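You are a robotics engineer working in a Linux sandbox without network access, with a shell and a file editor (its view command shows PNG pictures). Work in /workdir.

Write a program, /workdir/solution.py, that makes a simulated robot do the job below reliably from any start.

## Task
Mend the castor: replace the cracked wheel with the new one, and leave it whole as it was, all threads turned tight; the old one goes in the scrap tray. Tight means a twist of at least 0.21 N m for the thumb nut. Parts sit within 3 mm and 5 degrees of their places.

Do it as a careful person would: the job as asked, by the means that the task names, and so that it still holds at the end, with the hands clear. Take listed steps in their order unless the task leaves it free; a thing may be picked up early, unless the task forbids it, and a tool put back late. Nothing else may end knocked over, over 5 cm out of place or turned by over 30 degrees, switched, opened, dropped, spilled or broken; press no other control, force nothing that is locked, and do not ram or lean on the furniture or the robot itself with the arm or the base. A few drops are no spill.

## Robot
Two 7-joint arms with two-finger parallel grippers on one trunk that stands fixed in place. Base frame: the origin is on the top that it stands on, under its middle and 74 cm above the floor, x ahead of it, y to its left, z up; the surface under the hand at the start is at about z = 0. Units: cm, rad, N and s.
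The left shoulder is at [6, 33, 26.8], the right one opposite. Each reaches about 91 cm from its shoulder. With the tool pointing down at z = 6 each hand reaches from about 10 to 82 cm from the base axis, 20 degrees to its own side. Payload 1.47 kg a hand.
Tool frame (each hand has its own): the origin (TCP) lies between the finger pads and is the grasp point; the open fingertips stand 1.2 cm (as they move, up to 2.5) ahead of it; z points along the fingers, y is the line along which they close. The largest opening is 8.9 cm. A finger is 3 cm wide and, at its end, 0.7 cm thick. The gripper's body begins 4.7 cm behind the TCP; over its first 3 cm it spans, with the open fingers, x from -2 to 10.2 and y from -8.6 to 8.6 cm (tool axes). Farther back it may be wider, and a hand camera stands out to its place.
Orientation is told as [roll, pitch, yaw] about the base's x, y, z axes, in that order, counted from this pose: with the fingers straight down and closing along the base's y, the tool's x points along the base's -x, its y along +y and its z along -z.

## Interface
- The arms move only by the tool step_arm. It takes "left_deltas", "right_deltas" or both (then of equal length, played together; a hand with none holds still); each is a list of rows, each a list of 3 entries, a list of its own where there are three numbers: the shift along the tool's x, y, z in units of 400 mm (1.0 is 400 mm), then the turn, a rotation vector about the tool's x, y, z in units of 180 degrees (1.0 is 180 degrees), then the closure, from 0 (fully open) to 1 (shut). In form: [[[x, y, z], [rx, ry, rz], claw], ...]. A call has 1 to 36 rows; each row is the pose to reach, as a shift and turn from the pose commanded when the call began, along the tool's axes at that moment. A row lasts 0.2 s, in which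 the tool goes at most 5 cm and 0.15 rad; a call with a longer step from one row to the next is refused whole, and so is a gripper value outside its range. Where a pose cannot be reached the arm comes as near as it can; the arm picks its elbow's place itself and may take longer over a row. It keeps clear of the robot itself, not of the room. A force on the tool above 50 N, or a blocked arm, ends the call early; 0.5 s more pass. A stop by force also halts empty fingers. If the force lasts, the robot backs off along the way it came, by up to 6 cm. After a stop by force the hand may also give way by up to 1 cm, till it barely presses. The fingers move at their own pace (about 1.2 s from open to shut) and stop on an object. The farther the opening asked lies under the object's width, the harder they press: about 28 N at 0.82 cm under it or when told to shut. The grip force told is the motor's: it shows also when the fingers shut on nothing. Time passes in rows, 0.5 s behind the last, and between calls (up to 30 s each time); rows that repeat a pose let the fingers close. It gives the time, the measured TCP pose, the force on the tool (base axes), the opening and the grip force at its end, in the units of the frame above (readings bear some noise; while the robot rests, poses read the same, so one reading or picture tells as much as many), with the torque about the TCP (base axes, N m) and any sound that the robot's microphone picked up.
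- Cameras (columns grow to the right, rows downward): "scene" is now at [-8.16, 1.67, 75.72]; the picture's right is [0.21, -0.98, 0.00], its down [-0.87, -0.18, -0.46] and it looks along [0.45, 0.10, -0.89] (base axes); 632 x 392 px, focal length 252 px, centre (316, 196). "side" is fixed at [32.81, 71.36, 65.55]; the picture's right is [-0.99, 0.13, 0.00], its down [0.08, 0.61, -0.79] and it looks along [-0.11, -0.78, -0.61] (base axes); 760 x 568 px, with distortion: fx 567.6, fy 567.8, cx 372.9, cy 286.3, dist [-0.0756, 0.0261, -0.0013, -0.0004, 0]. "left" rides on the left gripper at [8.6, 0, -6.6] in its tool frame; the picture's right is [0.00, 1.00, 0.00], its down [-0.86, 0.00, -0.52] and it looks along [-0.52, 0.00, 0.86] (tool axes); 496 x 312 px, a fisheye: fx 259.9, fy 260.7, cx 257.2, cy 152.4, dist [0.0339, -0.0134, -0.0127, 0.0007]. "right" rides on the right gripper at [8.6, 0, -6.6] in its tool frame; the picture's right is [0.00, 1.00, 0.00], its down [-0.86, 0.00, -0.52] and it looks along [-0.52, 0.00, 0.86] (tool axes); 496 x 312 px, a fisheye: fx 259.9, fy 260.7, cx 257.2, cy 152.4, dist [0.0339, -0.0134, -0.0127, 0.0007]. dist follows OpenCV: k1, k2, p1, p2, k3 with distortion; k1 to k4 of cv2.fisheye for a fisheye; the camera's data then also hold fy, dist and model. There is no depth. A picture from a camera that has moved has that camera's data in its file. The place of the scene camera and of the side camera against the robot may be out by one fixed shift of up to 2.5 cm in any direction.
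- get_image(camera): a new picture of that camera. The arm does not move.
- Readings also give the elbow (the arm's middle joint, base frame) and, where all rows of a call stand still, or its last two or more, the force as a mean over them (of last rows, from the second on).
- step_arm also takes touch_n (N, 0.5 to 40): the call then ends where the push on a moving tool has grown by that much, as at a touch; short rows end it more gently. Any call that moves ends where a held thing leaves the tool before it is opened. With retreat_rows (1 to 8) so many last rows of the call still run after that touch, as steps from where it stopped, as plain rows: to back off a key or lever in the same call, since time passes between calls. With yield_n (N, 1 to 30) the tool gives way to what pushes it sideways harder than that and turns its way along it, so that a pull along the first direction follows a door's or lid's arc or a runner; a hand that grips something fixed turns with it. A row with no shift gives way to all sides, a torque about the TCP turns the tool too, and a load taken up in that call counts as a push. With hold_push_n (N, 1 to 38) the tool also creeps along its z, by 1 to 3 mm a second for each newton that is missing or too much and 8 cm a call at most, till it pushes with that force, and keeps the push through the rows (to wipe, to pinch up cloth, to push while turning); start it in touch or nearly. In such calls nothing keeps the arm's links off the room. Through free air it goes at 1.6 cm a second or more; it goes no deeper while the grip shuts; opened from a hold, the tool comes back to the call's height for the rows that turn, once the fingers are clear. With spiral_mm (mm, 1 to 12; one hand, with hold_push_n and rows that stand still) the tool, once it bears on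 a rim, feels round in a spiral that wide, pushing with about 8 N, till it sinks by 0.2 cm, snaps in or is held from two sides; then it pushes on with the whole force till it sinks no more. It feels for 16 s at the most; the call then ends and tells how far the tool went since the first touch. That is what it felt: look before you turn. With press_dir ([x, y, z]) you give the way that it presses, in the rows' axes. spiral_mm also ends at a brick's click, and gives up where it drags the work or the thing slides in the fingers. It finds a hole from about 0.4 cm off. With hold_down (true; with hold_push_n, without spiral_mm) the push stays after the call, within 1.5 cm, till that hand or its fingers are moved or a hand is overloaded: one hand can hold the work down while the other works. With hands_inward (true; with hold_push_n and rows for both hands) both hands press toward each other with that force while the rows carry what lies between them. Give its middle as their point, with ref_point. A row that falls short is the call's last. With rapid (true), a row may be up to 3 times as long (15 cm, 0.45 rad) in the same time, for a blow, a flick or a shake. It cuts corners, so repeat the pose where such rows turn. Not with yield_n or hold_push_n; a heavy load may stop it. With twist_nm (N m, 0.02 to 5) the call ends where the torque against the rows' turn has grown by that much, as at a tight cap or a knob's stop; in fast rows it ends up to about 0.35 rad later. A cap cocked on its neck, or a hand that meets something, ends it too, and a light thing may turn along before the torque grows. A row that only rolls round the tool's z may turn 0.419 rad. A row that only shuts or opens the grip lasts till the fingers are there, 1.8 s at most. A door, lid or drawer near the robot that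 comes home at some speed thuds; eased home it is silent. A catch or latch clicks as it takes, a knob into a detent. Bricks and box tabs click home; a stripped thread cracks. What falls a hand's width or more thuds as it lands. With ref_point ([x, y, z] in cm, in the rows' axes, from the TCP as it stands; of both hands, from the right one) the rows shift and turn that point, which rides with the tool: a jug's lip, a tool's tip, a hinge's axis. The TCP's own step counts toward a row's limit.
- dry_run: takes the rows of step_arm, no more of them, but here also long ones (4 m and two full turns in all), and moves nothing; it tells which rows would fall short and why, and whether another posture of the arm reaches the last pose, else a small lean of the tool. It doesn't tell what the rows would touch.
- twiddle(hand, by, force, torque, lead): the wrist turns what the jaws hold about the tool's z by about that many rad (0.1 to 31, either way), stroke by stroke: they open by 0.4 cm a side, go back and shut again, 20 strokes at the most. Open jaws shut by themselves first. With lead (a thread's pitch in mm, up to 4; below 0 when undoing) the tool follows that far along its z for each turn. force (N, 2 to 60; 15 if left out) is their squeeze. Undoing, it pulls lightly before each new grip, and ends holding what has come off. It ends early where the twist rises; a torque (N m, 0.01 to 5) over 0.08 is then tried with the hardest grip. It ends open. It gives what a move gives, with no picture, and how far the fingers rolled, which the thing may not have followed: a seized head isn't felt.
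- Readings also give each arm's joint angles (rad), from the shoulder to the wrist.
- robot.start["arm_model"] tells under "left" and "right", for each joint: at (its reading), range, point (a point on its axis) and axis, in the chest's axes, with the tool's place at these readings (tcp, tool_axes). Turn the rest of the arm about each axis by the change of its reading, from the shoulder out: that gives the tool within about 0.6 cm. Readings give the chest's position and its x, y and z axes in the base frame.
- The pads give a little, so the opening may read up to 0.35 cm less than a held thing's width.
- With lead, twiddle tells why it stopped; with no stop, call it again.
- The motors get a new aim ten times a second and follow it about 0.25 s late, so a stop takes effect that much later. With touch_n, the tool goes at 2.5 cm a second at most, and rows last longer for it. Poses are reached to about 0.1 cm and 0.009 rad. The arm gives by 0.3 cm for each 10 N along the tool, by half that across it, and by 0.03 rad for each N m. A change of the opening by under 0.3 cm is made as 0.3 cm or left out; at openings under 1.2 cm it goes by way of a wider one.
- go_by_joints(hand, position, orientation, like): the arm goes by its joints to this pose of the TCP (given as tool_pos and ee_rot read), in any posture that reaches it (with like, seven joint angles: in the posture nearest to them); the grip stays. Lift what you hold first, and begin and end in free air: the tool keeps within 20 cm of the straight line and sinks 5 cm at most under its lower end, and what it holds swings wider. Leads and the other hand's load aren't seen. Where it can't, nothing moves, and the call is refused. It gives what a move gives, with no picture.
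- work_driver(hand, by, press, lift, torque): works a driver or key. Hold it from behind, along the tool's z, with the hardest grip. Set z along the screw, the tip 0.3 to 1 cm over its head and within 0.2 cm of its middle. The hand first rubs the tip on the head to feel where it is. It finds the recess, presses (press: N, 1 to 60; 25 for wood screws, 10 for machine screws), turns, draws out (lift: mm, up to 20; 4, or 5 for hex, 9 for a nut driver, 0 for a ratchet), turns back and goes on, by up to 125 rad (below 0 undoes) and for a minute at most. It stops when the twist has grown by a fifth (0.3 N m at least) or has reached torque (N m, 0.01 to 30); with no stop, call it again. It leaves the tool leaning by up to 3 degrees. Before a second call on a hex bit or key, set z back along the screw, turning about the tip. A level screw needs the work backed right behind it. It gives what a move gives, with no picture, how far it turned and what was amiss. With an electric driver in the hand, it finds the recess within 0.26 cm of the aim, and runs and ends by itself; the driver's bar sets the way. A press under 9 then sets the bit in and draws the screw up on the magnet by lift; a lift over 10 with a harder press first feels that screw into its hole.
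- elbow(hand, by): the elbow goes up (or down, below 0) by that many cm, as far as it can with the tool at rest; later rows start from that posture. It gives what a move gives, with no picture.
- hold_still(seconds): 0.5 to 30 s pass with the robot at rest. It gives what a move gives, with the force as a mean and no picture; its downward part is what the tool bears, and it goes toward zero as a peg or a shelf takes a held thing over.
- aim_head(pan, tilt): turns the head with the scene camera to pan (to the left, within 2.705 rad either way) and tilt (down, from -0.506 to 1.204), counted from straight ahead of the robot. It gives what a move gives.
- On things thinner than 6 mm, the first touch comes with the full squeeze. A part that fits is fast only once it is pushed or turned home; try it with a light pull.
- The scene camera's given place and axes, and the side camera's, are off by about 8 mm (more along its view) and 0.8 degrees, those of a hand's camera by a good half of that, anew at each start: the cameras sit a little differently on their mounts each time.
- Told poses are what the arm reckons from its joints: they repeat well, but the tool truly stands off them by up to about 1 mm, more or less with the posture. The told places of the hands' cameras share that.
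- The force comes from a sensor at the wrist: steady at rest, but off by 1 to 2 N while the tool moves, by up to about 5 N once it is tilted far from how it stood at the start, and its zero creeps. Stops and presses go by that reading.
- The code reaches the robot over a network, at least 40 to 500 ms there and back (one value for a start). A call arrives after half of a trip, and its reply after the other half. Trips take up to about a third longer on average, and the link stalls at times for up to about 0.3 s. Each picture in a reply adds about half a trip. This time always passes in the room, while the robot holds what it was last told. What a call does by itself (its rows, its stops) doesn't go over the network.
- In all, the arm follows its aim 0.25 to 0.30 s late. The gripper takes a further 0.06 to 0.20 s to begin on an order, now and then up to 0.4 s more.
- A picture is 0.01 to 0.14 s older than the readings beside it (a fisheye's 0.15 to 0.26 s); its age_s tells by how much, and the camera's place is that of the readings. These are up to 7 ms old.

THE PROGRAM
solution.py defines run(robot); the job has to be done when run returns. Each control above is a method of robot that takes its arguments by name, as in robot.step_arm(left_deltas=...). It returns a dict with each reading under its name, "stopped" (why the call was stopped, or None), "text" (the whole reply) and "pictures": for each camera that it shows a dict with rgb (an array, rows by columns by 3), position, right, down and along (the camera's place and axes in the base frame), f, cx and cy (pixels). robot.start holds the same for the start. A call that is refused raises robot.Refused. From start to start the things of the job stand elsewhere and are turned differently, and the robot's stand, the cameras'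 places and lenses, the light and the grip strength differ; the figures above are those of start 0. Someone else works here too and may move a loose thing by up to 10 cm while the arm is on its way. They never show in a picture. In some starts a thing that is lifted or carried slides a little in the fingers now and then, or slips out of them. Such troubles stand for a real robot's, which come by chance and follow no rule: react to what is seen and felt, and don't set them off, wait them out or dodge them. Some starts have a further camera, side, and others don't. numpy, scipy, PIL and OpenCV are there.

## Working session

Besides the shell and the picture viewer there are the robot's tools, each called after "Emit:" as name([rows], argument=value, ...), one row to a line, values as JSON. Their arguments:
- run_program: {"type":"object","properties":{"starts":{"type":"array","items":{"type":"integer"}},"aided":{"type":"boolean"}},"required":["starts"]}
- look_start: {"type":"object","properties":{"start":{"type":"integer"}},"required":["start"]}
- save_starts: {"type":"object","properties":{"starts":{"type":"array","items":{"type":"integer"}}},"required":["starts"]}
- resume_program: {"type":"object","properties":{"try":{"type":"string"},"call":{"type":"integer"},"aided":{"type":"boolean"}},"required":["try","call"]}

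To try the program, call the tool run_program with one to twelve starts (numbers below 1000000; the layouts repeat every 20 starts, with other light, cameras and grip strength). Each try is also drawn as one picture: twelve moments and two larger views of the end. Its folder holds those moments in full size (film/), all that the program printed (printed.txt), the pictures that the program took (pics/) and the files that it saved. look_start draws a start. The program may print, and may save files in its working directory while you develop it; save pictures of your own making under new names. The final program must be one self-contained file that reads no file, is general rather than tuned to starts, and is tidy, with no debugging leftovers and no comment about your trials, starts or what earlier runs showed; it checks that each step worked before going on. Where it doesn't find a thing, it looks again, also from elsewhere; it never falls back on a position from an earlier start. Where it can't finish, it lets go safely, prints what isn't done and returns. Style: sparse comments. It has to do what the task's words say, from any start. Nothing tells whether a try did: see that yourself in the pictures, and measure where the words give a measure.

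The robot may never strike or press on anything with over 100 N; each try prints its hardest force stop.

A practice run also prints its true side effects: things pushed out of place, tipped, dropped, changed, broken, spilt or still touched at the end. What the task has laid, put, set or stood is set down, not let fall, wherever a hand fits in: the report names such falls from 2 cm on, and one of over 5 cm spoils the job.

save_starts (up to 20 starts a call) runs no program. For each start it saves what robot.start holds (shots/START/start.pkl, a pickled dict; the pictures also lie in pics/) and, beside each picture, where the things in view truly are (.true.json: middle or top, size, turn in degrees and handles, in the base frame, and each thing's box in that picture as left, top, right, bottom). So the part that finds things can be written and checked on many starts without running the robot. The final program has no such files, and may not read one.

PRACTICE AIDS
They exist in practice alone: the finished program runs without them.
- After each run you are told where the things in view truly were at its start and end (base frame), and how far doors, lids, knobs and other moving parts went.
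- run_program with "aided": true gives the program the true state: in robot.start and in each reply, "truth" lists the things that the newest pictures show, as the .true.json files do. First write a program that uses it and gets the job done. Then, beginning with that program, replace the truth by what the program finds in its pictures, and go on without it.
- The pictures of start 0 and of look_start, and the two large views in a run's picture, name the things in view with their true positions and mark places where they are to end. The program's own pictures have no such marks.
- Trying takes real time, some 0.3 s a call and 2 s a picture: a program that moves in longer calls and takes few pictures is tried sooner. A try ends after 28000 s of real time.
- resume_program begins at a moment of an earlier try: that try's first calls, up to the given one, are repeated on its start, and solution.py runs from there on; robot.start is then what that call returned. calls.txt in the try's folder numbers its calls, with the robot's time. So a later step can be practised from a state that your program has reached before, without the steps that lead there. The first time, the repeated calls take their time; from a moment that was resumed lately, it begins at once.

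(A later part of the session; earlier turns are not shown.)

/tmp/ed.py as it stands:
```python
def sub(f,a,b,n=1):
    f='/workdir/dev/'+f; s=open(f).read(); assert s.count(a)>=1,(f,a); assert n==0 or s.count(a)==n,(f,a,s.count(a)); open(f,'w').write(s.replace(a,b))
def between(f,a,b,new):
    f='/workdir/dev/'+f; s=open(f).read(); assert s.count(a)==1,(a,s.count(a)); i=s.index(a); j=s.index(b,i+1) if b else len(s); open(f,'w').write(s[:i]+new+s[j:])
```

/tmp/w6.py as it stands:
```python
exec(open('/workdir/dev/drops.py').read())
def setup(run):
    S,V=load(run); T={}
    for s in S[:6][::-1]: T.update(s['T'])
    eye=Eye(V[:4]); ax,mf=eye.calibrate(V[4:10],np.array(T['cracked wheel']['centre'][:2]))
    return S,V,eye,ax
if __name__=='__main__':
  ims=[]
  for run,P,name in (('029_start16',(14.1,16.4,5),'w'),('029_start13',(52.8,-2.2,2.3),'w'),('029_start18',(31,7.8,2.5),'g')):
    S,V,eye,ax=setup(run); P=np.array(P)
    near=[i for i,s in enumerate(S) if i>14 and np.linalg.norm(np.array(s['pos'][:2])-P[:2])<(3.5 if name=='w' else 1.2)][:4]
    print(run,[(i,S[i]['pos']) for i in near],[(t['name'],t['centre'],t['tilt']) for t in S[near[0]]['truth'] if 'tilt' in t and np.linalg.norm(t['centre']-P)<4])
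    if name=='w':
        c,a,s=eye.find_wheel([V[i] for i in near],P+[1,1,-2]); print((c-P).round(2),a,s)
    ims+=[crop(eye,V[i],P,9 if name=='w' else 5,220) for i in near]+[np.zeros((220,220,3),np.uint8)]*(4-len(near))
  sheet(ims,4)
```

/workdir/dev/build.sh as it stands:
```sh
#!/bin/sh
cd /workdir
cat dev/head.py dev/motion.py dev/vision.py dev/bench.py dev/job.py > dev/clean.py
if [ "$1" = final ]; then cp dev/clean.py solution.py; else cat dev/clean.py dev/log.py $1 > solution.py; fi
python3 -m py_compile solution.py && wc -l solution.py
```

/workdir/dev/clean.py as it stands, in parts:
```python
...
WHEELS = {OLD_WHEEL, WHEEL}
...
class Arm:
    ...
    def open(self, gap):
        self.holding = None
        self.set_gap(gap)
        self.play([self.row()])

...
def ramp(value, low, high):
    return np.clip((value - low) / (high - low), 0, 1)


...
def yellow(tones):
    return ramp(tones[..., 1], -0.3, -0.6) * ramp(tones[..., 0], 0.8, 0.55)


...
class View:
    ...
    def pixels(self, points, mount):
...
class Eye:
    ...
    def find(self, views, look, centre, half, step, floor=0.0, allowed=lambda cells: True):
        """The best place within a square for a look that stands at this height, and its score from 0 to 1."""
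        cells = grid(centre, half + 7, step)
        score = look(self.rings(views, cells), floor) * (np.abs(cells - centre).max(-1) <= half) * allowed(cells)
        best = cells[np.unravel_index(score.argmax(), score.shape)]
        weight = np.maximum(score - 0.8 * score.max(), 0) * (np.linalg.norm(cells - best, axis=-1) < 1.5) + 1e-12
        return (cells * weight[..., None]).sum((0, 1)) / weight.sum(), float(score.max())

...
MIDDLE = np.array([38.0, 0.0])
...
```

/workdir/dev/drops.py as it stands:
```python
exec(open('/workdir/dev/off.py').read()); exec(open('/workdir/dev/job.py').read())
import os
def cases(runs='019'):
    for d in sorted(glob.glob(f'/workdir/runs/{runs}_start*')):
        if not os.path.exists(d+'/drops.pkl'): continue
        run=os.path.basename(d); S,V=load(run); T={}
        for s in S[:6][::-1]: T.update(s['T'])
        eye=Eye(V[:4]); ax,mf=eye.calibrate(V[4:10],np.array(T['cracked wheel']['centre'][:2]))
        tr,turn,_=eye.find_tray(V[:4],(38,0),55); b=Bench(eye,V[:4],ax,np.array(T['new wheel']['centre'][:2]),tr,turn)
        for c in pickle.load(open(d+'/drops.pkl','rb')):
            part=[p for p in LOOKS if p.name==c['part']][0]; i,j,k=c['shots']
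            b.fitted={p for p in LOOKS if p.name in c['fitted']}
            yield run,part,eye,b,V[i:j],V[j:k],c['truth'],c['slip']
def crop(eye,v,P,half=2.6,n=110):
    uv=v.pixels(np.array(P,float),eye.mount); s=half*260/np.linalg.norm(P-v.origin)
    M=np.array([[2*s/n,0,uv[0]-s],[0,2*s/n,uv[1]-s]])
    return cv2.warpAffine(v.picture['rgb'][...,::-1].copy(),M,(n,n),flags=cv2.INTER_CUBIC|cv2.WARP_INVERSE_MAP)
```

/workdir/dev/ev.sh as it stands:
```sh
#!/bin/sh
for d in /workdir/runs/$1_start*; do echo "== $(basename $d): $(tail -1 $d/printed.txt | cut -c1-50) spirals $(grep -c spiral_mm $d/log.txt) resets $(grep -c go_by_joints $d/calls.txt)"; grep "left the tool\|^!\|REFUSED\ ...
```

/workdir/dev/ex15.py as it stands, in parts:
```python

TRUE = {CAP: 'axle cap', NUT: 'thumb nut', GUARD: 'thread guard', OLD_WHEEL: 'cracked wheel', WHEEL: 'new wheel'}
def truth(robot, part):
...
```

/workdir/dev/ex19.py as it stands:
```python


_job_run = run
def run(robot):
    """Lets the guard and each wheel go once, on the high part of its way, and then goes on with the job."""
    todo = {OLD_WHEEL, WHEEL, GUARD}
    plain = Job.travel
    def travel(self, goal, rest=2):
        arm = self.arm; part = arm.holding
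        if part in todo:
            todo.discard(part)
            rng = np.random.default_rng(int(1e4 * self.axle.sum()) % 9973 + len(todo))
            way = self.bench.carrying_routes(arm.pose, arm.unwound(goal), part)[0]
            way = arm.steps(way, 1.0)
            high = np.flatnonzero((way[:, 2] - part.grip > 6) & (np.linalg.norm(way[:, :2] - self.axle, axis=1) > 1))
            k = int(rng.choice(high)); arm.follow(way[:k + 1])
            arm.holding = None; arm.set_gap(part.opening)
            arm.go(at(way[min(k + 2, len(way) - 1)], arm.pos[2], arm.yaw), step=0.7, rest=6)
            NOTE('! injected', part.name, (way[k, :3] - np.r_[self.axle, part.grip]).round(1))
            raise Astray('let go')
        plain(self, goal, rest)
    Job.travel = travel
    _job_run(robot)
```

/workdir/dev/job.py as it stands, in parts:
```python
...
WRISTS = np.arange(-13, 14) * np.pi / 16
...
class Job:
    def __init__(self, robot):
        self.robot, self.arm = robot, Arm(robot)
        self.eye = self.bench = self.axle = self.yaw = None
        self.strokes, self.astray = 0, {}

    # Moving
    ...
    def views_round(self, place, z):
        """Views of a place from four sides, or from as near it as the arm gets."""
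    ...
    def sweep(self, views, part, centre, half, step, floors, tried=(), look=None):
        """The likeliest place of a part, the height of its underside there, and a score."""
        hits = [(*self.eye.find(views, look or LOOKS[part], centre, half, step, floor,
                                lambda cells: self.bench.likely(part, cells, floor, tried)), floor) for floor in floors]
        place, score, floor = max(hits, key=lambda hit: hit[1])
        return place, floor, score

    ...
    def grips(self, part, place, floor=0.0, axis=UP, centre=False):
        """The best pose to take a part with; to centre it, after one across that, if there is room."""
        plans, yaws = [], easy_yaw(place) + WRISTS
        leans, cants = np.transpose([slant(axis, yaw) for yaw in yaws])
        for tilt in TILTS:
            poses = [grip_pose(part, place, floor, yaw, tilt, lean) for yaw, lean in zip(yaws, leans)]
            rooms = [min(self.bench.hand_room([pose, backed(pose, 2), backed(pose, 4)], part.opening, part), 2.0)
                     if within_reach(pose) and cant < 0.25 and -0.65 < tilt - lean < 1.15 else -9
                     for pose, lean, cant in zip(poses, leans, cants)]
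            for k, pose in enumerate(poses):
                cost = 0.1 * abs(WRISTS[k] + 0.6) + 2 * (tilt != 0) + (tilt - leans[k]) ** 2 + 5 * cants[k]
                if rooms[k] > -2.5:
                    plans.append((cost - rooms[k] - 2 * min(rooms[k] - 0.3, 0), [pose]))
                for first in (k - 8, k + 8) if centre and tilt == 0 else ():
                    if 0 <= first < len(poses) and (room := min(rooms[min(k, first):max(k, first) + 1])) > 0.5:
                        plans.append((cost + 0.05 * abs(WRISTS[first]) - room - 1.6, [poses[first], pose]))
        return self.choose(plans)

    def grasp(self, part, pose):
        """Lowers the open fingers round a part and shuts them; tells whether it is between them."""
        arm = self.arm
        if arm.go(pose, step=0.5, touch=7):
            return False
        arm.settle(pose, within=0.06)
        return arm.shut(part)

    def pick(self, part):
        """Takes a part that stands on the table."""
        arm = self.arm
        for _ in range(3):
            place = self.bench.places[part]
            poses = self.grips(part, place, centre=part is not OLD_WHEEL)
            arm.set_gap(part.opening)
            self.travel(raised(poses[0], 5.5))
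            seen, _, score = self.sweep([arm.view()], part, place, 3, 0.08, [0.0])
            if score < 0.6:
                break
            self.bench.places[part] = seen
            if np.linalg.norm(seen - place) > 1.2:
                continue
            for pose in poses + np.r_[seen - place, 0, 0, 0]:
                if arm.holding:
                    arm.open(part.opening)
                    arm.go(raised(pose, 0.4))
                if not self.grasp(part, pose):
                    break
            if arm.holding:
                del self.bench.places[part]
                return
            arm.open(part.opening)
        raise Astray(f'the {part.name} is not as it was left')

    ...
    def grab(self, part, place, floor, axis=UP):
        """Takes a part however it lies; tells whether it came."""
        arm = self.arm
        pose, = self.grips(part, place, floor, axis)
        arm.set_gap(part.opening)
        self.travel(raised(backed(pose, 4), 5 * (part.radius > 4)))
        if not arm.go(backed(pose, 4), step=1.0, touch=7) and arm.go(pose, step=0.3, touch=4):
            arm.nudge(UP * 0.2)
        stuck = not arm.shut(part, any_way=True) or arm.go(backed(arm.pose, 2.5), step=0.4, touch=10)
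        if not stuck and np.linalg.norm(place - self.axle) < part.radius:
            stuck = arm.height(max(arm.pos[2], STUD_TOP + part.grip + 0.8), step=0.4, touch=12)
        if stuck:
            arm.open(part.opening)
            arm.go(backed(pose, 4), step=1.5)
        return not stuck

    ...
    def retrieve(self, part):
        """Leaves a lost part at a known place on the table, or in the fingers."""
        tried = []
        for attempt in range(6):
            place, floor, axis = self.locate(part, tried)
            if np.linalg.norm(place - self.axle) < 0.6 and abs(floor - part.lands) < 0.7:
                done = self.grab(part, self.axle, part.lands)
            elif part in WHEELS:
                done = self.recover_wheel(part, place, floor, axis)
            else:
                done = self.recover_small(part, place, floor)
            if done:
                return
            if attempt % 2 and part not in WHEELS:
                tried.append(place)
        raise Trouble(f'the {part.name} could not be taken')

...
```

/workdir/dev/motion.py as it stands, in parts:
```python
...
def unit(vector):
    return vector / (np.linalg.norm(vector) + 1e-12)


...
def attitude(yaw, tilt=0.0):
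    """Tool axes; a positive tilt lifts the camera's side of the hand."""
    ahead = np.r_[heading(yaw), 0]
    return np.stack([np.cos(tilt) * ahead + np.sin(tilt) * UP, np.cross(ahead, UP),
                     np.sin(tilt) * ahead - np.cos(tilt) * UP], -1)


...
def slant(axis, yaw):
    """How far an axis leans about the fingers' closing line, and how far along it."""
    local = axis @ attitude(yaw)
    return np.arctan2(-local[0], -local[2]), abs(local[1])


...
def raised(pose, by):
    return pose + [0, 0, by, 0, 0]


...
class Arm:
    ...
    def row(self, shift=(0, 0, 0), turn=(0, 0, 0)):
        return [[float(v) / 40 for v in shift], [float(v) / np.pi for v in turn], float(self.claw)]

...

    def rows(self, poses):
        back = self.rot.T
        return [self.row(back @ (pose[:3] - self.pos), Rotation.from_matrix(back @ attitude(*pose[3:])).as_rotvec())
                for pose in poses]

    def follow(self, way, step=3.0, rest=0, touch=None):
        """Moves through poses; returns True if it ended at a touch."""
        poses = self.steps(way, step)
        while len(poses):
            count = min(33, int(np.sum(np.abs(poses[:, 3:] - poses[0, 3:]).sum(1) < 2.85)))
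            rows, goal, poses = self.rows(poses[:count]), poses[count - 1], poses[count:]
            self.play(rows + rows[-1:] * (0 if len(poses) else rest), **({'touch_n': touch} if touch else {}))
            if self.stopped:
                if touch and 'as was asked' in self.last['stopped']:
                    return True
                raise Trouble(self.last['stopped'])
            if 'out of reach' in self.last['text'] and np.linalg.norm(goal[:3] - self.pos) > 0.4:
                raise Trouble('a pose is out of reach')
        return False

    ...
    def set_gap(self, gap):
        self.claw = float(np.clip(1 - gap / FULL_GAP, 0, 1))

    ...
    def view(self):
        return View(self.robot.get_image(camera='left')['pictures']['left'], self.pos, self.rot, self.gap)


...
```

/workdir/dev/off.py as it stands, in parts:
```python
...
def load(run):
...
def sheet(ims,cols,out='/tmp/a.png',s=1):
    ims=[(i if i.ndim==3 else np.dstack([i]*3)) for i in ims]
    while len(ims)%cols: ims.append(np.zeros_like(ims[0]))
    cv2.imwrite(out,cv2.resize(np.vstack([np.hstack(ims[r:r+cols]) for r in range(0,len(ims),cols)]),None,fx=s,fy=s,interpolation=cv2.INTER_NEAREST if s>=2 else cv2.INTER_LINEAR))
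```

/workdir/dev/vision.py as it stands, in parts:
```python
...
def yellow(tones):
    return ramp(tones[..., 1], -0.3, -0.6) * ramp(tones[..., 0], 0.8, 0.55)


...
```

View /tmp/a.png

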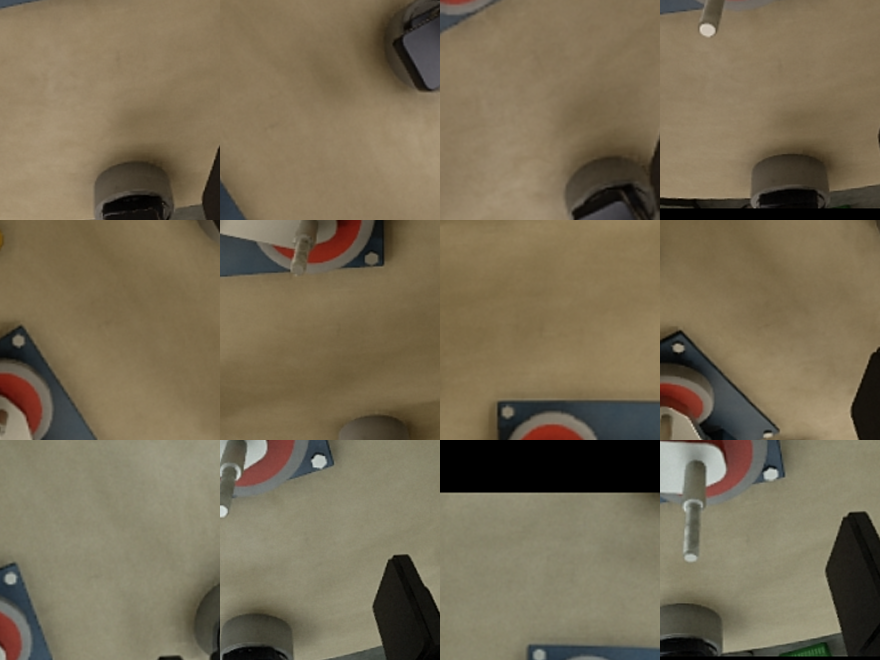

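```bash
cd /workdir/runs; c() { sed -e 's/ r=\[[^]]*\]//' -e 's/; the commanded pose[^T]*/ /' -e 's/ Mz=[^ ]*//' -e 's/ j3=.* ez=[^ ]*//' | cut -c1-${1:-190}; }; echo "--0"; grep -A24 "# level" 030_start0/log.txt | c 200 | awk 'NR<9||NR>17'; echo "--4"; grep -m1 -A12 "# grab" 030_start4/log.txt | c 260; echo "--3"; grep -m2 -B7 "pick Astray" 030_start3/log.txt | c; echo "--8";  grep -B9 -m1 "grab Astray" 030_start8/log.txt | c 230
```

```text
--0
###### level cracked wheel 0.50
####### tilting_place cracked wheel [23.82 -1.82] 0.50
  [221] dry left hand would fall short: row 26, 27, 28, 29, 30, 31 (row 26: joint 7 at its end (1 is at the shoulder); short by 0.6 cm and 2.356 rad; an
  [222] dry left hand would fall short: row 26, 27, 28, 29, 30, 31, 32, 33 (row 26: joint 7 at its end (1 is at the shoulder); short by 0.7 cm and 2.513
  [223] dry left hand would fall short: row 26, 27, 28, 29, 30, 31 (row 26: joint 7 at its end (1 is at the shoulder); short by 0.6 cm and 2.356 rad; an
  [224] dry left hand would fall short: row 26, 27, 28, 29, 30, 31, 32, 33 (row 26: joint 7 at its end (1 is at the shoulder); short by 0.7 cm and 2.548
  [225] dry left hand would fall short: row 26, 27, 28, 29, 30, 31, 32 (row 26: joint 7 at its end (1 is at the shoulder); short by 0.7 cm and 2.443 rad
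  [226] dry left hand would fall short: row 26, 27, 28, 29, 30, 31, 32, 33, 34 (row 26: joint 7 at its end (1 is at the shoulder); short by 0.8 cm and 2
  [236] dry left hand would fall short: row 26, 27, 28, 29, 30, 31, 32, 33, 34 (row 26: joint 7 at its end (1 is at the shoulder); short by 0.9 cm and 2
!!!!!!! tilting_place Trouble('a place is out of reach')
!!!!!! level Trouble('a place is out of reach')
!!!!! recover_wheel Trouble('a place is out of reach')
!!!! retrieve Trouble('a place is out of reach')
!!! take Trouble('a place is out of reach')
!! carry Trouble('a place is out of reach')
! scrap Trouble('a place is out of reach')
--4
###### grab guard [27.23 -8.84] 0.00
####### grips guard [27.23 -8.84] 0.00 [0. 0. 1.]
  [166] dry every row is in reach
======= grips -> ([27.23 -8.84  2.47  2.24  0.  ])
  [167] t=279 n=21 p=[27.24, -8.83, 6.41] F=[-0.8, 0.3, 0.6] gap=7.07 j7=-0.161  
  [168] t=280 n=1 p=[27.15, -8.87, 6.56] F=[-0.3, 0.3, 0.8] gap=7.07 j7=-0.152 {'touch_n': 7} 
  [169] t=283 n=14 p=[27.24, -8.95, 3.56] F=[-0.4, 0.2, 1.9] gap=7.13 j7=-0.213 {'touch_n': 4} stopped in row 13 (left hand): the force on the tool changed by as much as was asked T:axle cap[22.6, -10.6, 0.9]t0y-95.0
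  [170] t=284 n=3 p=[27.23, -8.81, 3.76] F=[-0.3, 0.0, 0.4] gap=7.07 j7=-0.206   T:axle cap[22.6, -10.5, 0.9]t0y-95.0
  [171] t=286 n=1 p=[27.24, -8.82, 3.75] F=[-0.4, 0.0, 0.7] gap=0.0 j7=-0.201  
  [172] t=288 n=1 p=[27.24, -8.81, 3.75] F=[0.1, 0.0, 0.7] gap=7.13 j7=-0.201  
  [173] t=289 n=2 p=[27.25, -8.92, 6.46] F=[-0.5, -0.1, 0.4] gap=7.13 j7=-0.164  
====== grab -> False
===== recover_small -> False
--3
  [408] dry left hand would fall short: row 26, 27 (row 26: joint 7 at its end (1 is at the shoulder); short by 0.5 cm and 1.466 rad; another posture of
  [409] dry every row is in reach
====== grips -> ([52.    5.    2.8   2.79  0.  ],[52.    5.    2.8   1.22  0.  ])
  [410] t=689 n=26 p=[52.01, 4.96, 8.27] F=[0.5, 0.5, 0.2] gap=5.0 j7=0.274  
  [411] pic 61 
###### sweep (view) nut [52.  5.] 3 0.08 (0.00)
====== sweep -> ([52.53  4.85],0.00,0.48)
!!!!! pick Astray('the nut is not as it was left')
--
  [449] dry left hand would fall short: row 23, 24, 25, 26, 27 (row 23: joint 7 at its end (1 is at the shoulder); short by 0.1 cm and 1.641 rad; anothe
  [450] dry every row is in reach
====== grips -> ([51.98  5.    2.8   2.79  0.  ],[51.98  5.    2.8   1.22  0.  ])
  [451] t=742 n=21 p=[52.01, 4.96, 8.36] F=[0.7, 0.6, 0.2] gap=5.0 j7=0.262  
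  [452] pic 74 
###### sweep (view) nut [51.98  5.  ] 3 0.08 (0.00)
====== sweep -> ([52.52  4.87],0.00,0.51)
!!!!! pick Astray('the nut is not as it was left')
--8
######## grips new wheel [22.71 -8.14] 0.88 [-0.16  0.07  0.98]
  [350] dry left hand would fall short: row 25 (row 25: joint 7 at its end (1 is at the shoulder); short by 0.7 cm and 1.536 rad; another posture of the
  [351] dry every row is in reach
======== grips -> ([22.33 -7.98  5.94 -0.4   0.  ])
  [352] t=668 n=4 p=[22.39, -8.03, 14.95] F=[-0.2, 0.2, -0.3] gap=5.62 j7=-2.363  
  [353] t=671 n=6 p=[22.22, -8.02, 9.9] F=[0.0, 0.0, -0.2] gap=5.62 j7=-2.525 {'touch_n': 7} 
  [354] t=674 n=14 p=[22.36, -7.92, 5.9] F=[-0.3, 0.0, 0.1] gap=5.62 j7=-2.653 {'touch_n': 4} 
  [355] t=676 n=1 p=[22.32, -7.99, 5.9] F=[-0.1, 0.3, -0.1] gap=3.31 j7=-2.658  
  [356] t=679 n=7 p=[22.28, -7.98, 8.46] F=[-0.1, 0.1, -0.4] gap=0.0 j7=-2.576 {'touch_n': 10} stopped in row 7 (left hand): the held thing left the tool 
!!!!!!! grab Astray('the new wheel left the fingers')
```

```bash
cd /workdir/dev; cat > /tmp/v.py <<'E'
__name__='x'; exec(open('/tmp/w6.py').read())
S,V,eye,ax=setup('030_start3'); ims=[]
for i in (61,74):
    v=V[i]; ims+=[v.picture['rgb'][...,::-1].copy(),(yellow(v.tones-eye.table)*200+55*v.clear).astype(np.uint8)]
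    uv=v.pixels(np.array([52,5,1.6]),eye.mount).astype(int); print(v.picture['rgb'][uv[1]-12:uv[1]+13:6,uv[0]].tolist(),(v.tones-eye.table)[uv[1]-12:uv[1]+13:6,uv[0]].round(2).tolist())
sheet(ims,2)
E
python3 /tmp/v.py; grep -n "pick nut" -A60 /workdir/runs/030_start3/log.txt | grep "^[0-9]*.=*= \(sweep\|grasp\|confirm\|inspect\)" | cut -c1-100
```

```text
[[227, 198, 89], [225, 199, 98], [44, 9, 1], [134, 105, 37], [235, 216, 129]] [[0.029999999329447746, -0.49000000953674316, 0.4399999976158142], [0.019999999552965164, -0.38999998569488525, 0.4000000059604645], [1.2200000286102295, -0.7400000095367432, -2.3299999237060547], [0.11999999731779099, -0.46000000834465027, -0.12999999523162842], [-0.019999999552965164, -0.20000000298023224, 0.5299999713897705]]
[[211, 184, 80], [214, 191, 100], [39, 8, 1], [49, 30, 0], [220, 201, 120]] [[0.029999999329447746, -0.5099999904632568, 0.3700000047683716], [0.019999999552965164, -0.3799999952316284, 0.30000001192092896], [1.159999966621399, -0.550000011920929, -2.369999885559082], [0.14000000059604645, -0.4300000071525574, -0.5699999928474426], [-0.009999999776482582, -0.20999999344348907, 0.46000000834465027]]
654-====== sweep -> ([52.53  4.85],0.00,0.48)
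676-======= sweep -> ([52.04  4.98],0.00,0.95)
693-======== sweep -> ([52.03  5.01],0.00,0.97)
694-======= confirm -> ([52.03  5.01],0.00,[0. 0. 1.])
724-====== sweep -> ([52.52  4.87],0.00,0.51)
746-======= sweep -> ([52.04  4.98],0.00,0.95)
763-======== sweep -> ([52.05  5.  ],0.00,0.97)
764-======= confirm -> ([52.05  5.  ],0.00,[0. 0. 1.])
794-====== sweep -> ([52.52  4.88],0.00,0.54)
816-======= sweep -> ([52.05  4.99],0.00,0.95)
833-======== sweep -> ([52.04  5.  ],0.00,0.97)
834-======= confirm -> ([52.04  5.  ],0.00,[0. 0. 1.])
864-====== sweep -> ([52.48  4.93],0.00,0.58)
886-======= sweep -> ([52.05  4.97],0.00,0.93)
903-======== sweep -> ([52.04  5.  ],0.00,0.97)
904-======= confirm -> ([52.04  5.  ],0.00,[0. 0. 1.])
934-====== sweep -> ([52.47  4.98],0.00,0.62)
938-====== grasp -> True
944-====== grasp -> True
```

View /tmp/a.png

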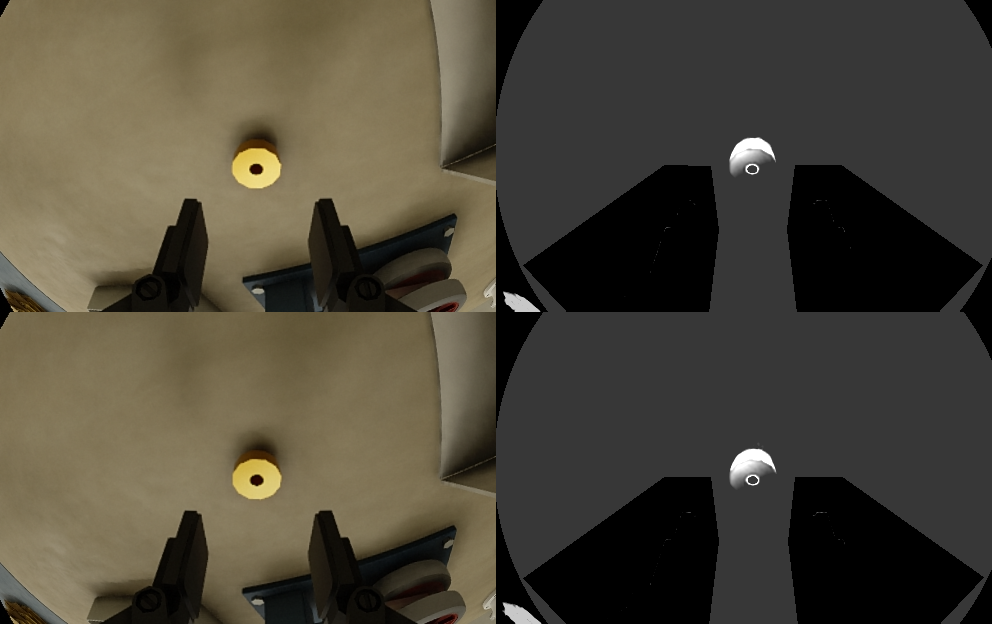

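```bash
cd /workdir/runs; python3 - <<'E'
import glob,re,collections
R=collections.defaultdict(list)
for f in sorted(glob.glob('0[23]*_start*/log.txt')):
    if f[:3]<'026': continue
    L=open(f).read().split('\n')
    for a,b,c in zip(L,L[1:],L[2:]):
        m=re.match(r'#+ sweep \(view\) (\D+) \[.*\] 3 0.08',b); n=re.search(r',([\d.]+)\)$',c); p=re.search(r'pic (\d+)',a)
        if m and n: R[m.group(1)].append((float(n.group(1)),f[:-8],int(p.group(1))))
for k,v in R.items(): v.sort(); print(k,len(v),'median',v[len(v)//2][0],v[:9])
import pickle; pickle.dump(dict(R),open('/tmp/picks.pkl','wb'))
E
```

```text
new wheel 34 median 0.98 [(0.11, '026_start3', 13), (0.96, '027_start28', 25), (0.96, '027_start32', 12), (0.97, '026_start0', 12), (0.97, '026_start16', 12), (0.97, '026_start9', 12), (0.97, '027_start22', 12), (0.97, '027_start39', 12), (0.97, '030_start3', 59)]
guard 32 median 0.96 [(0.0, '030_start7', 22), (0.87, '030_start14', 22), (0.89, '030_start3', 22), (0.9, '027_start31', 13), (0.91, '027_start22', 13), (0.92, '027_start32', 13), (0.93, '027_start28', 26), (0.93, '027_start37', 13), (0.94, '026_start0', 13)]
nut 35 median 0.94 [(0.0, '027_start39', 15), (0.0, '029_start2', 43), (0.48, '030_start3', 61), (0.51, '030_start3', 74), (0.54, '030_start3', 87), (0.58, '030_start3', 100), (0.62, '030_start3', 113), (0.67, '026_start6', 14), (0.75, '026_start9', 14)]
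cap 29 median 0.83 [(0.03, '027_start27', 17), (0.04, '027_start31', 16), (0.55, '030_start8', 78), (0.61, '027_start31', 29), (0.64, '027_start31', 15), (0.72, '027_start27', 16), (0.72, '027_start28', 28), (0.73, '030_start11', 22), (0.78, '030_start3', 114)]
cracked wheel 3 median 0.91 [(0.65, '030_start11', 57), (0.91, '030_start7', 45), (0.96, '030_start3', 40)]
```

```bash
cd /workdir/dev; cat > /tmp/v.py <<'E'
__name__='x'; exec(open('/tmp/w6.py').read())
R=pickle.load(open('/tmp/picks.pkl','rb'))
old=yellow
def new(t): return ramp(t[...,1]-0.5*np.clip(t[...,2],0,0.6),-0.3,-0.6)*ramp(t[...,0],0.8,0.55)
for s0,run,i in R['nut'][2:20:2]:
    S,V,eye,ax=setup(run); P=np.array([t for s in S[:i+1] for t in s['truth'] if t['name']=='thumb nut'][-1]['centre'][:2]); out=[]
    for yellow in (old,new):
        p,s=eye.find([V[i]],nut_look,P,3,0.08); f=eye.find(V[:4],nut_look,MIDDLE,50,0.3,0,lambda c:np.linalg.norm(c-ax,axis=-1)>14)
        out.append(f'{(p-P).round(2)} {s:.2f} false {f[1]:.2f}')
    print(run,i,*out,sep=' | ')
E
python3 /tmp/v.py
```

```text
030_start3 | 61 | [ 0.53 -0.25] 0.48 false 0.12 | [ 0.11 -0.07] 0.80 false 0.12
030_start3 | 87 | [ 0.52 -0.22] 0.54 false 0.12 | [ 0.12 -0.08] 0.79 false 0.12
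030_start3 | 113 | [ 0.47 -0.12] 0.62 false 0.12 | [-0.01 -0.02] 0.91 false 0.12
026_start9 | 14 | [ 0.15 -0.06] 0.75 false 0.10 | [-0.02  0.04] 0.95 false 0.10
026_start3 | 25 | [ 0.21 -0.04] 0.77 false 0.12 | [-0.07  0.01] 0.95 false 0.12
027_start21 | 14 | [-0.1 -0.1] 0.89 false 0.04 | [-0.18 -0.03] 0.96 false 0.04
029_start1 | 39 | [-0.11  0.04] 0.92 false 0.04 | [-0.16  0.06] 0.91 false 0.04
027_start28 | 22 | [ 0.01 -0.01] 0.94 false 0.03 | [ 0.01 -0.01] 0.94 false 0.03
026_start16 | 14 | [-0.02 -0.06] 0.96 false 0.82 | [-0.02 -0.06] 0.96 false 0.82
```

```bash
cd /workdir/dev; python3 - <<'E'
exec(open('/tmp/ed.py').read())
sub('vision.py','''    return ramp(tones[..., 1], -0.3, -0.6) * ramp''','''    return ramp(tones[..., 1] - 0.5 * np.clip(tones[..., 2], 0, 0.6), -0.3, -0.6) * ramp''')
between('motion.py','    def rows(self, poses):','    def follow(','''    def rows(self, poses):
        """Rows for poses in turn; their rotation vectors grow on past half a turn."""
        back, rows, turn = self.rot.T, [], np.zeros(3)
        for pose in poses:
            short = Rotation.from_matrix(back @ attitude(*pose[3:])).as_rotvec()
            turn = min(short, short - 2 * np.pi * unit(short), key=lambda vector: np.linalg.norm(vector - turn))
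            rows.append(self.row(back @ (pose[:3] - self.pos), turn))
        return rows

''')
sub('job.py','''            seen, _, score = self.sweep([arm.view()], part, place, 3, 0.08, [0.0])
            if score < 0.6:
                break
''','''            seen, _, score = self.sweep([arm.view()], part, place, 3, 0.08, [0.0])
            if 0.25 < score < 0.65:
                seen, _, score = self.sweep(self.views_round(place, 10), part, place, 3, 0.08, [0.0])
                arm.set_gap(part.opening)
                self.travel(raised(poses[0], 5.5))
            if score < 0.58:
                break
''')
sub('job.py','''        self.strokes, self.astray = 0, {}
''','''        self.strokes, self.astray, self.missed = 0, {}, []
''')
sub('job.py','''        leans, cants = np.transpose([slant(axis, yaw) for yaw in yaws])
''','''        leans, cants = np.transpose([slant(axis, yaw) for yaw in yaws])
        costs = 0.1 * np.abs(WRISTS + 0.6) + 5 * cants
        costs += sum(3 * np.cos(yaws - pose[3]) ** 4 for pose in self.missed if np.linalg.norm(pose[:2] - place) < 5)
''')
sub('job.py','''                cost = 0.1 * abs(WRISTS[k] + 0.6) + 2 * (tilt != 0) + (tilt - leans[k]) ** 2 + 5 * cants[k]
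''','''                cost = costs[k] + 2 * (tilt != 0) + (tilt - leans[k]) ** 2
''')
sub('job.py','''        if stuck:
            arm.open(part.opening)
''','''        if stuck:
            self.missed.append(pose)
            arm.open(part.opening)
''')
sub('job.py','''                if not self.grasp(part, pose):
                    break
''','''                if not self.grasp(part, pose):
                    self.missed.append(pose)
                    break
''')
sub('job.py','''for attempt in range(6):
            place, floor, axis''','''for attempt in range(9):
            place, floor, axis''')
sub('job.py','''if attempt % 2 and part not in WHEELS:''','''if attempt % 3 == 2 and part not in WHEELS:''')
E
sed -i 's/k = int(rng.choice(high)); arm.follow/if not len(high): return plain(self, goal, rest)\n            k = int(rng.choice(high)); arm.follow/; s/self.axle, axis=1) > 1))/self.axle, axis=1) > 1 + 5.5 * (part is not GUARD)))/' ex19.py; ./build.sh dev/ex19.py; grep -n "is not as it was" -B12 /workdir/runs/030_start7/log.txt | grep "sweep ->\|T:" | cut -c1-50,150-400
```

```text
1410 solution.py
274-===== sweep -> ([15.04 22.41],0.00,0.00)
```

Emit:
run_program(starts=[0,4,7,9,12,14,15,17,19,5], aided=true)

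```text
start 0: the program ran to its end; ended at 538 s after 308 calls; force stops 0; side effects: none; picture: runs/031_start0/film.png
truly, at the start (base frame, cm): new wheel middle [30.7, -20.9, 1.8], turned 149.0 degrees; thread guard middle [32.9, -4.9, 9.6], turned -90.0 degrees; thumb nut middle [32.9, -4.9, 10.9], turned -90.0 degrees; axle cap middle [32.9, -4.9, 12.8], turned -90.0 degrees; cracked wheel middle [32.9, -4.9, 7.2], turned -90.0 degrees; castor scrap top [32.9, 25.1, 0.4], turned -90.0 degrees; leaflet middle [55.0, -25.1, 13.3], turned -80.0 degrees; scrap tray middle [32.9, 25.1, 2.0], turned -90.0 degrees
truly, at the end (base frame, cm): new wheel middle [16.7, -13.0, 1.8], turned 109.0 degrees; thread guard middle [22.7, -13.6, 0.5], turned -79.0 degrees; thumb nut middle [55.0, 10.9, 0.8], turned -2.0 degrees; axle cap middle [19.0, 4.9, 0.9], turned -73.0 degrees; cracked wheel middle [33.1, 24.8, 2.2], turned 93.0 degrees; castor scrap top [32.9, 25.1, 0.4], turned -90.0 degrees; leaflet middle [55.0, -25.1, 13.3], turned -80.0 degrees
Stopped: the new wheel lies upside down. Not done: fit the new wheel; fit the guard; tighten the nut; press on the cap.

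start 4: the program ran to its end; ended at 1131 s after 678 calls; force stops 0; side effects: none; picture: runs/031_start4/film.png
truly, at the start (base frame, cm): new wheel middle [32.2, -22.6, 1.8], turned -144.0 degrees; thread guard middle [32.9, 10.1, 9.6], turned -90.0 degrees; thumb nut middle [32.9, 10.1, 10.9], turned -90.0 degrees; axle cap middle [32.9, 10.1, 12.8], turned -90.0 degrees; cracked wheel middle [32.9, 10.1, 7.2], turned -90.0 degrees; castor scrap top [32.9, 40.1, 0.4], turned -90.0 degrees; leaflet middle [59.3, -2.4, 13.3], turned -82.0 degrees; scrap tray middle [32.9, 40.1, 2.0], turned -90.0 degrees
truly, at the end (base frame, cm): new wheel middle [32.9, 10.1, 7.2], turned 140.0 degrees; thread guard middle [33.0, 10.1, 9.6], turned 31.0 degrees; thumb nut middle [32.9, 10.1, 10.9], turned -118.0 degrees; axle cap middle [32.9, 10.1, 12.8], turned -151.0 degrees; cracked wheel middle [32.9, 40.0, 2.2], turned 71.0 degrees; castor scrap top [32.9, 40.1, 0.4], turned -90.0 degrees; leaflet middle [59.3, -2.4, 13.3], turned -82.0 degrees; scrap tray middle [32.9, 40.1, 2.0], turned -90.0 degrees
The castor is mended.

start 7: the program ran to its end; ended at 495 s after 285 calls; force stops 0; side effects: none; picture: runs/031_start7/film.png
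truly, at the start (base frame, cm): new wheel middle [16.1, -6.6, 1.8], turned 82.0 degrees; thread guard middle [27.9, 5.1, 9.6], turned -90.0 degrees; thumb nut middle [27.9, 5.1, 10.9], turned -90.0 degrees; axle cap middle [27.9, 5.1, 12.8], turned -90.0 degrees; cracked wheel middle [27.9, 5.1, 7.2], turned -90.0 degrees; castor scrap top [27.9, 35.1, 0.4], turned -90.0 degrees; leaflet middle [51.1, -5.3, 13.3], turned -90.0 degrees; scrap tray middle [27.9, 35.1, 2.0], turned -90.0 degrees
truly, at the end (base frame, cm): new wheel middle [16.1, -6.6, 1.8], turned 82.0 degrees; thread guard middle [48.9, 40.8, 0.5], turned -61.0 degrees; thumb nut middle [28.0, -13.0, 0.8], turned -75.0 degrees; axle cap middle [25.0, -22.0, 0.9], turned -85.0 degrees; cracked wheel middle [15.9, 22.1, 1.8], turned -39.0 degrees; castor scrap top [27.9, 35.1, 0.4], turned -90.0 degrees; scrap tray middle [27.9, 35.1, 2.0], turned -90.0 degrees
Stopped: a pose is out of reach. Not done: put the cracked wheel in the tray; fit the new wheel; fit the guard; tighten the nut; press on the cap.

start 9: the program ran to its end; ended at 787 s after 486 calls; force stops 0; side effects: none; picture: runs/031_start9/film.png
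truly, at the start (base frame, cm): new wheel middle [29.8, -26.0, 1.8], turned 66.0 degrees; thread guard middle [32.9, -4.9, 9.6], turned -90.0 degrees; thumb nut middle [32.9, -4.9, 10.9], turned -90.0 degrees; axle cap middle [32.9, -4.9, 12.8], turned -90.0 degrees; cracked wheel middle [32.9, -4.9, 7.2], turned -90.0 degrees; castor scrap top [32.9, 25.1, 0.4], turned -90.0 degrees; scrap tray middle [32.9, 25.1, 2.0], turned -90.0 degrees; leaflet middle [59.3, -23.3, 13.3], turned -101.0 degrees
truly, at the end (base frame, cm): new wheel middle [29.8, -26.0, 1.8], turned 66.0 degrees; thread guard middle [32.9, -4.9, 9.6], turned -90.0 degrees; thumb nut middle [9.6, -7.3, 0.8], turned -21.0 degrees; axle cap middle [19.0, 5.0, 0.9], turned -90.0 degrees; cracked wheel middle [32.9, -4.9, 7.2], turned -90.0 degrees; castor scrap top [32.9, 25.1, 0.4], turned -90.0 degrees
Stopped: the nut could not be brought to its place. Not done: undo the nut; take off the guard; put the cracked wheel in the tray; fit the new wheel; fit the guard; tighten the nut; press on the cap.

start 12: the program ran to its end; ended at 910 s after 513 calls; force stops 0; side effects: none; picture: runs/031_start12/film.png
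truly, at the start (base frame, cm): new wheel middle [28.1, -27.6, 1.8], turned 8.0 degrees; thread guard middle [22.9, -4.9, 9.6], turned -90.0 degrees; thumb nut middle [22.9, -4.9, 10.9], turned -90.0 degrees; axle cap middle [22.9, -4.9, 12.8], turned -90.0 degrees; cracked wheel middle [22.9, -4.9, 7.2], turned -90.0 degrees; castor scrap top [22.9, 25.1, 0.4], turned -90.0 degrees; leaflet middle [52.2, -21.2, 13.3], turned -94.0 degrees; scrap tray middle [22.9, 25.1, 2.0], turned -90.0 degrees
truly, at the end (base frame, cm): new wheel middle [23.0, -4.9, 7.2], turned 102.0 degrees; thread guard middle [23.0, -4.9, 9.6], turned -109.0 degrees; thumb nut middle [22.9, -4.9, 10.9], turned -10.0 degrees; axle cap middle [22.9, -4.9, 12.8], turned -90.0 degrees; cracked wheel middle [22.8, 24.7, 2.2], turned 24.0 degrees; castor scrap top [22.9, 25.1, 0.4], turned -90.0 degrees; leaflet middle [52.2, -21.2, 13.3], turned -94.0 degrees; scrap tray middle [22.9, 25.1, 2.0], turned -90.0 degrees
The castor is mended.

start 14: the program ran to its end; ended at 870 s after 550 calls; force stops 0; side effects: none; picture: runs/031_start14/film.png
truly, at the start (base frame, cm): new wheel middle [13.1, -17.5, 1.8], turned 173.0 degrees; thread guard middle [32.9, 5.1, 9.6], turned -90.0 degrees; thumb nut middle [32.9, 5.1, 10.9], turned -90.0 degrees; axle cap middle [32.9, 5.1, 12.8], turned -90.0 degrees; cracked wheel middle [32.9, 5.1, 7.2], turned -90.0 degrees; castor scrap top [32.9, 35.1, 0.4], turned -90.0 degrees; leaflet middle [53.8, -0.2, 13.3], turned -91.0 degrees; scrap tray middle [32.9, 35.1, 2.0], turned -90.0 degrees
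truly, at the end (base frame, cm): new wheel middle [32.9, 5.1, 7.2], turned -125.0 degrees; thread guard middle [32.9, 5.1, 9.6], turned 47.0 degrees; thumb nut middle [32.9, 5.1, 10.9], turned -87.0 degrees; axle cap middle [32.9, 5.1, 12.8], turned -135.0 degrees; cracked wheel middle [32.8, 34.8, 2.2], turned 105.0 degrees; castor scrap top [32.9, 35.1, 0.4], turned -90.0 degrees; leaflet middle [53.8, -0.2, 13.3], turned -91.0 degrees; scrap tray middle [32.9, 35.1, 2.0], turned -90.0 degrees
The castor is mended.

start 15: the program ran to its end; ended at 626 s after 396 calls; force stops 0; side effects: none; picture: runs/031_start15/film.png
truly, at the start (base frame, cm): new wheel middle [20.7, -32.1, 1.8], turned 143.0 degrees; thread guard middle [27.9, 0.1, 9.6], turned -90.0 degrees; thumb nut middle [27.9, 0.1, 10.9], turned -90.0 degrees; axle cap middle [27.9, 0.1, 12.8], turned -90.0 degrees; cracked wheel middle [27.9, 0.1, 7.2], turned -90.0 degrees; castor scrap top [27.9, 30.1, 0.4], turned -90.0 degrees; leaflet middle [55.7, -6.0, 13.3], turned -88.0 degrees; scrap tray middle [27.9, 30.1, 2.0], turned -90.0 degrees
truly, at the end (base frame, cm): new wheel middle [19.1, -15.2, -2.0], turned -131.0 degrees; thread guard middle [49.0, 41.0, 0.5], turned -82.0 degrees; thumb nut middle [25.0, -19.2, 0.8], turned -19.0 degrees; axle cap middle [34.0, -19.0, 0.9], turned -96.0 degrees; cracked wheel middle [28.2, 29.5, 2.2], turned 113.0 degrees; castor scrap top [27.9, 30.1, 0.4], turned -90.0 degrees; scrap tray middle [27.9, 30.1, 2.0], turned -90.0 degrees
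Stopped: the new wheel is not to be found. Not done: fit the new wheel; fit the guard; tighten the nut; press on the cap.

start 17: the program ran to its end; ended at 1383 s after 736 calls; force stops 1, the hardest at 70 N; side effects: castor scrap was pushed out of place; picture: runs/031_start17/film.png
truly, at the start (base frame, cm): new wheel middle [27.7, -23.5, 1.8], turned -149.0 degrees; thread guard middle [32.9, 0.1, 9.6], turned -90.0 degrees; thumb nut middle [32.9, 0.1, 10.9], turned -90.0 degrees; axle cap middle [32.9, 0.1, 12.8], turned -90.0 degrees; cracked wheel middle [32.9, 0.1, 7.2], turned -90.0 degrees; castor scrap top [32.9, 30.1, 0.4], turned -90.0 degrees; scrap tray middle [32.9, 30.1, 2.0], turned -90.0 degrees; leaflet middle [58.0, -17.0, 13.3], turned -89.0 degrees
truly, at the end (base frame, cm): new wheel middle [32.8, 0.1, 7.2], turned 165.0 degrees; thread guard middle [32.9, 0.2, 9.6], turned 94.0 degrees; thumb nut middle [32.9, 0.1, 10.9], turned -3.0 degrees; axle cap middle [45.2, 1.2, 0.9], turned -126.0 degrees; cracked wheel middle [51.2, 20.7, 2.2], turned -145.0 degrees; castor scrap top [51.0, 23.1, 0.4], turned 31.0 degrees; scrap tray middle [51.0, 23.1, 2.0], turned 31.0 degrees
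Stopped: stopped in row 7 (left hand): the force on the tool passed its limit at 70 N (the readings are from after the stop); the commanded pose is now the measured one. Not done: press on the cap.

start 19: the program ran to its end; ended at 921 s after 540 calls; force stops 0; side effects: none; picture: runs/031_start19/film.png
truly, at the start (base frame, cm): new wheel middle [28.4, -5.8, 1.8], turned -103.0 degrees; thread guard middle [22.9, 10.1, 9.6], turned -90.0 degrees; thumb nut middle [22.9, 10.1, 10.9], turned -90.0 degrees; axle cap middle [22.9, 10.1, 12.8], turned -90.0 degrees; cracked wheel middle [22.9, 10.1, 7.2], turned -90.0 degrees; castor scrap top [22.9, 40.1, 0.4], turned -90.0 degrees; scrap tray middle [22.9, 40.1, 2.0], turned -90.0 degrees; leaflet middle [49.4, -2.5, 13.3], turned -84.0 degrees
truly, at the end (base frame, cm): new wheel middle [22.9, 10.1, 7.2], turned -100.0 degrees; thread guard middle [22.9, 10.2, 9.6], turned 164.0 degrees; thumb nut middle [22.9, 10.1, 10.9], turned 4.0 degrees; axle cap middle [22.9, 10.1, 12.8], turned -100.0 degrees; cracked wheel middle [22.9, 40.0, 2.2], turned 27.0 degrees; castor scrap top [22.9, 40.1, 0.4], turned -90.0 degrees; leaflet middle [49.4, -2.5, 13.3], turned -84.0 degrees; scrap tray middle [22.9, 40.1, 2.0], turned -90.0 degrees
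The castor is mended.

start 5: the program ran to its end; ended at 802 s after 497 calls; force stops 0; side effects: none; picture: runs/031_start5/film.png
truly, at the start (base frame, cm): new wheel middle [12.0, -14.4, 1.8], turned 117.0 degrees; thread guard middle [27.9, -4.9, 9.6], turned -90.0 degrees; thumb nut middle [27.9, -4.9, 10.9], turned -90.0 degrees; axle cap middle [27.9, -4.9, 12.8], turned -90.0 degrees; cracked wheel middle [27.9, -4.9, 7.2], turned -90.0 degrees; castor scrap top [27.9, 25.1, 0.4], turned -90.0 degrees; leaflet middle [50.2, -22.9, 13.3], turned -92.0 degrees; scrap tray middle [27.9, 25.1, 2.0], turned -90.0 degrees
truly, at the end (base frame, cm): new wheel middle [27.9, -4.8, 7.2], turned 174.0 degrees; thread guard middle [27.9, -4.9, 9.6], turned 163.0 degrees; thumb nut middle [27.9, -4.9, 10.9], turned -84.0 degrees; axle cap middle [27.9, -4.9, 12.8], turned -112.0 degrees; cracked wheel middle [28.3, 25.3, 2.2], turned -49.0 degrees; castor scrap top [27.8, 25.0, 0.4], turned -90.0 degrees; leaflet middle [50.2, -22.9, 13.3], turned -92.0 degrees; scrap tray middle [27.8, 25.0, 2.0], turned -90.0 degrees
The castor is mended.
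```

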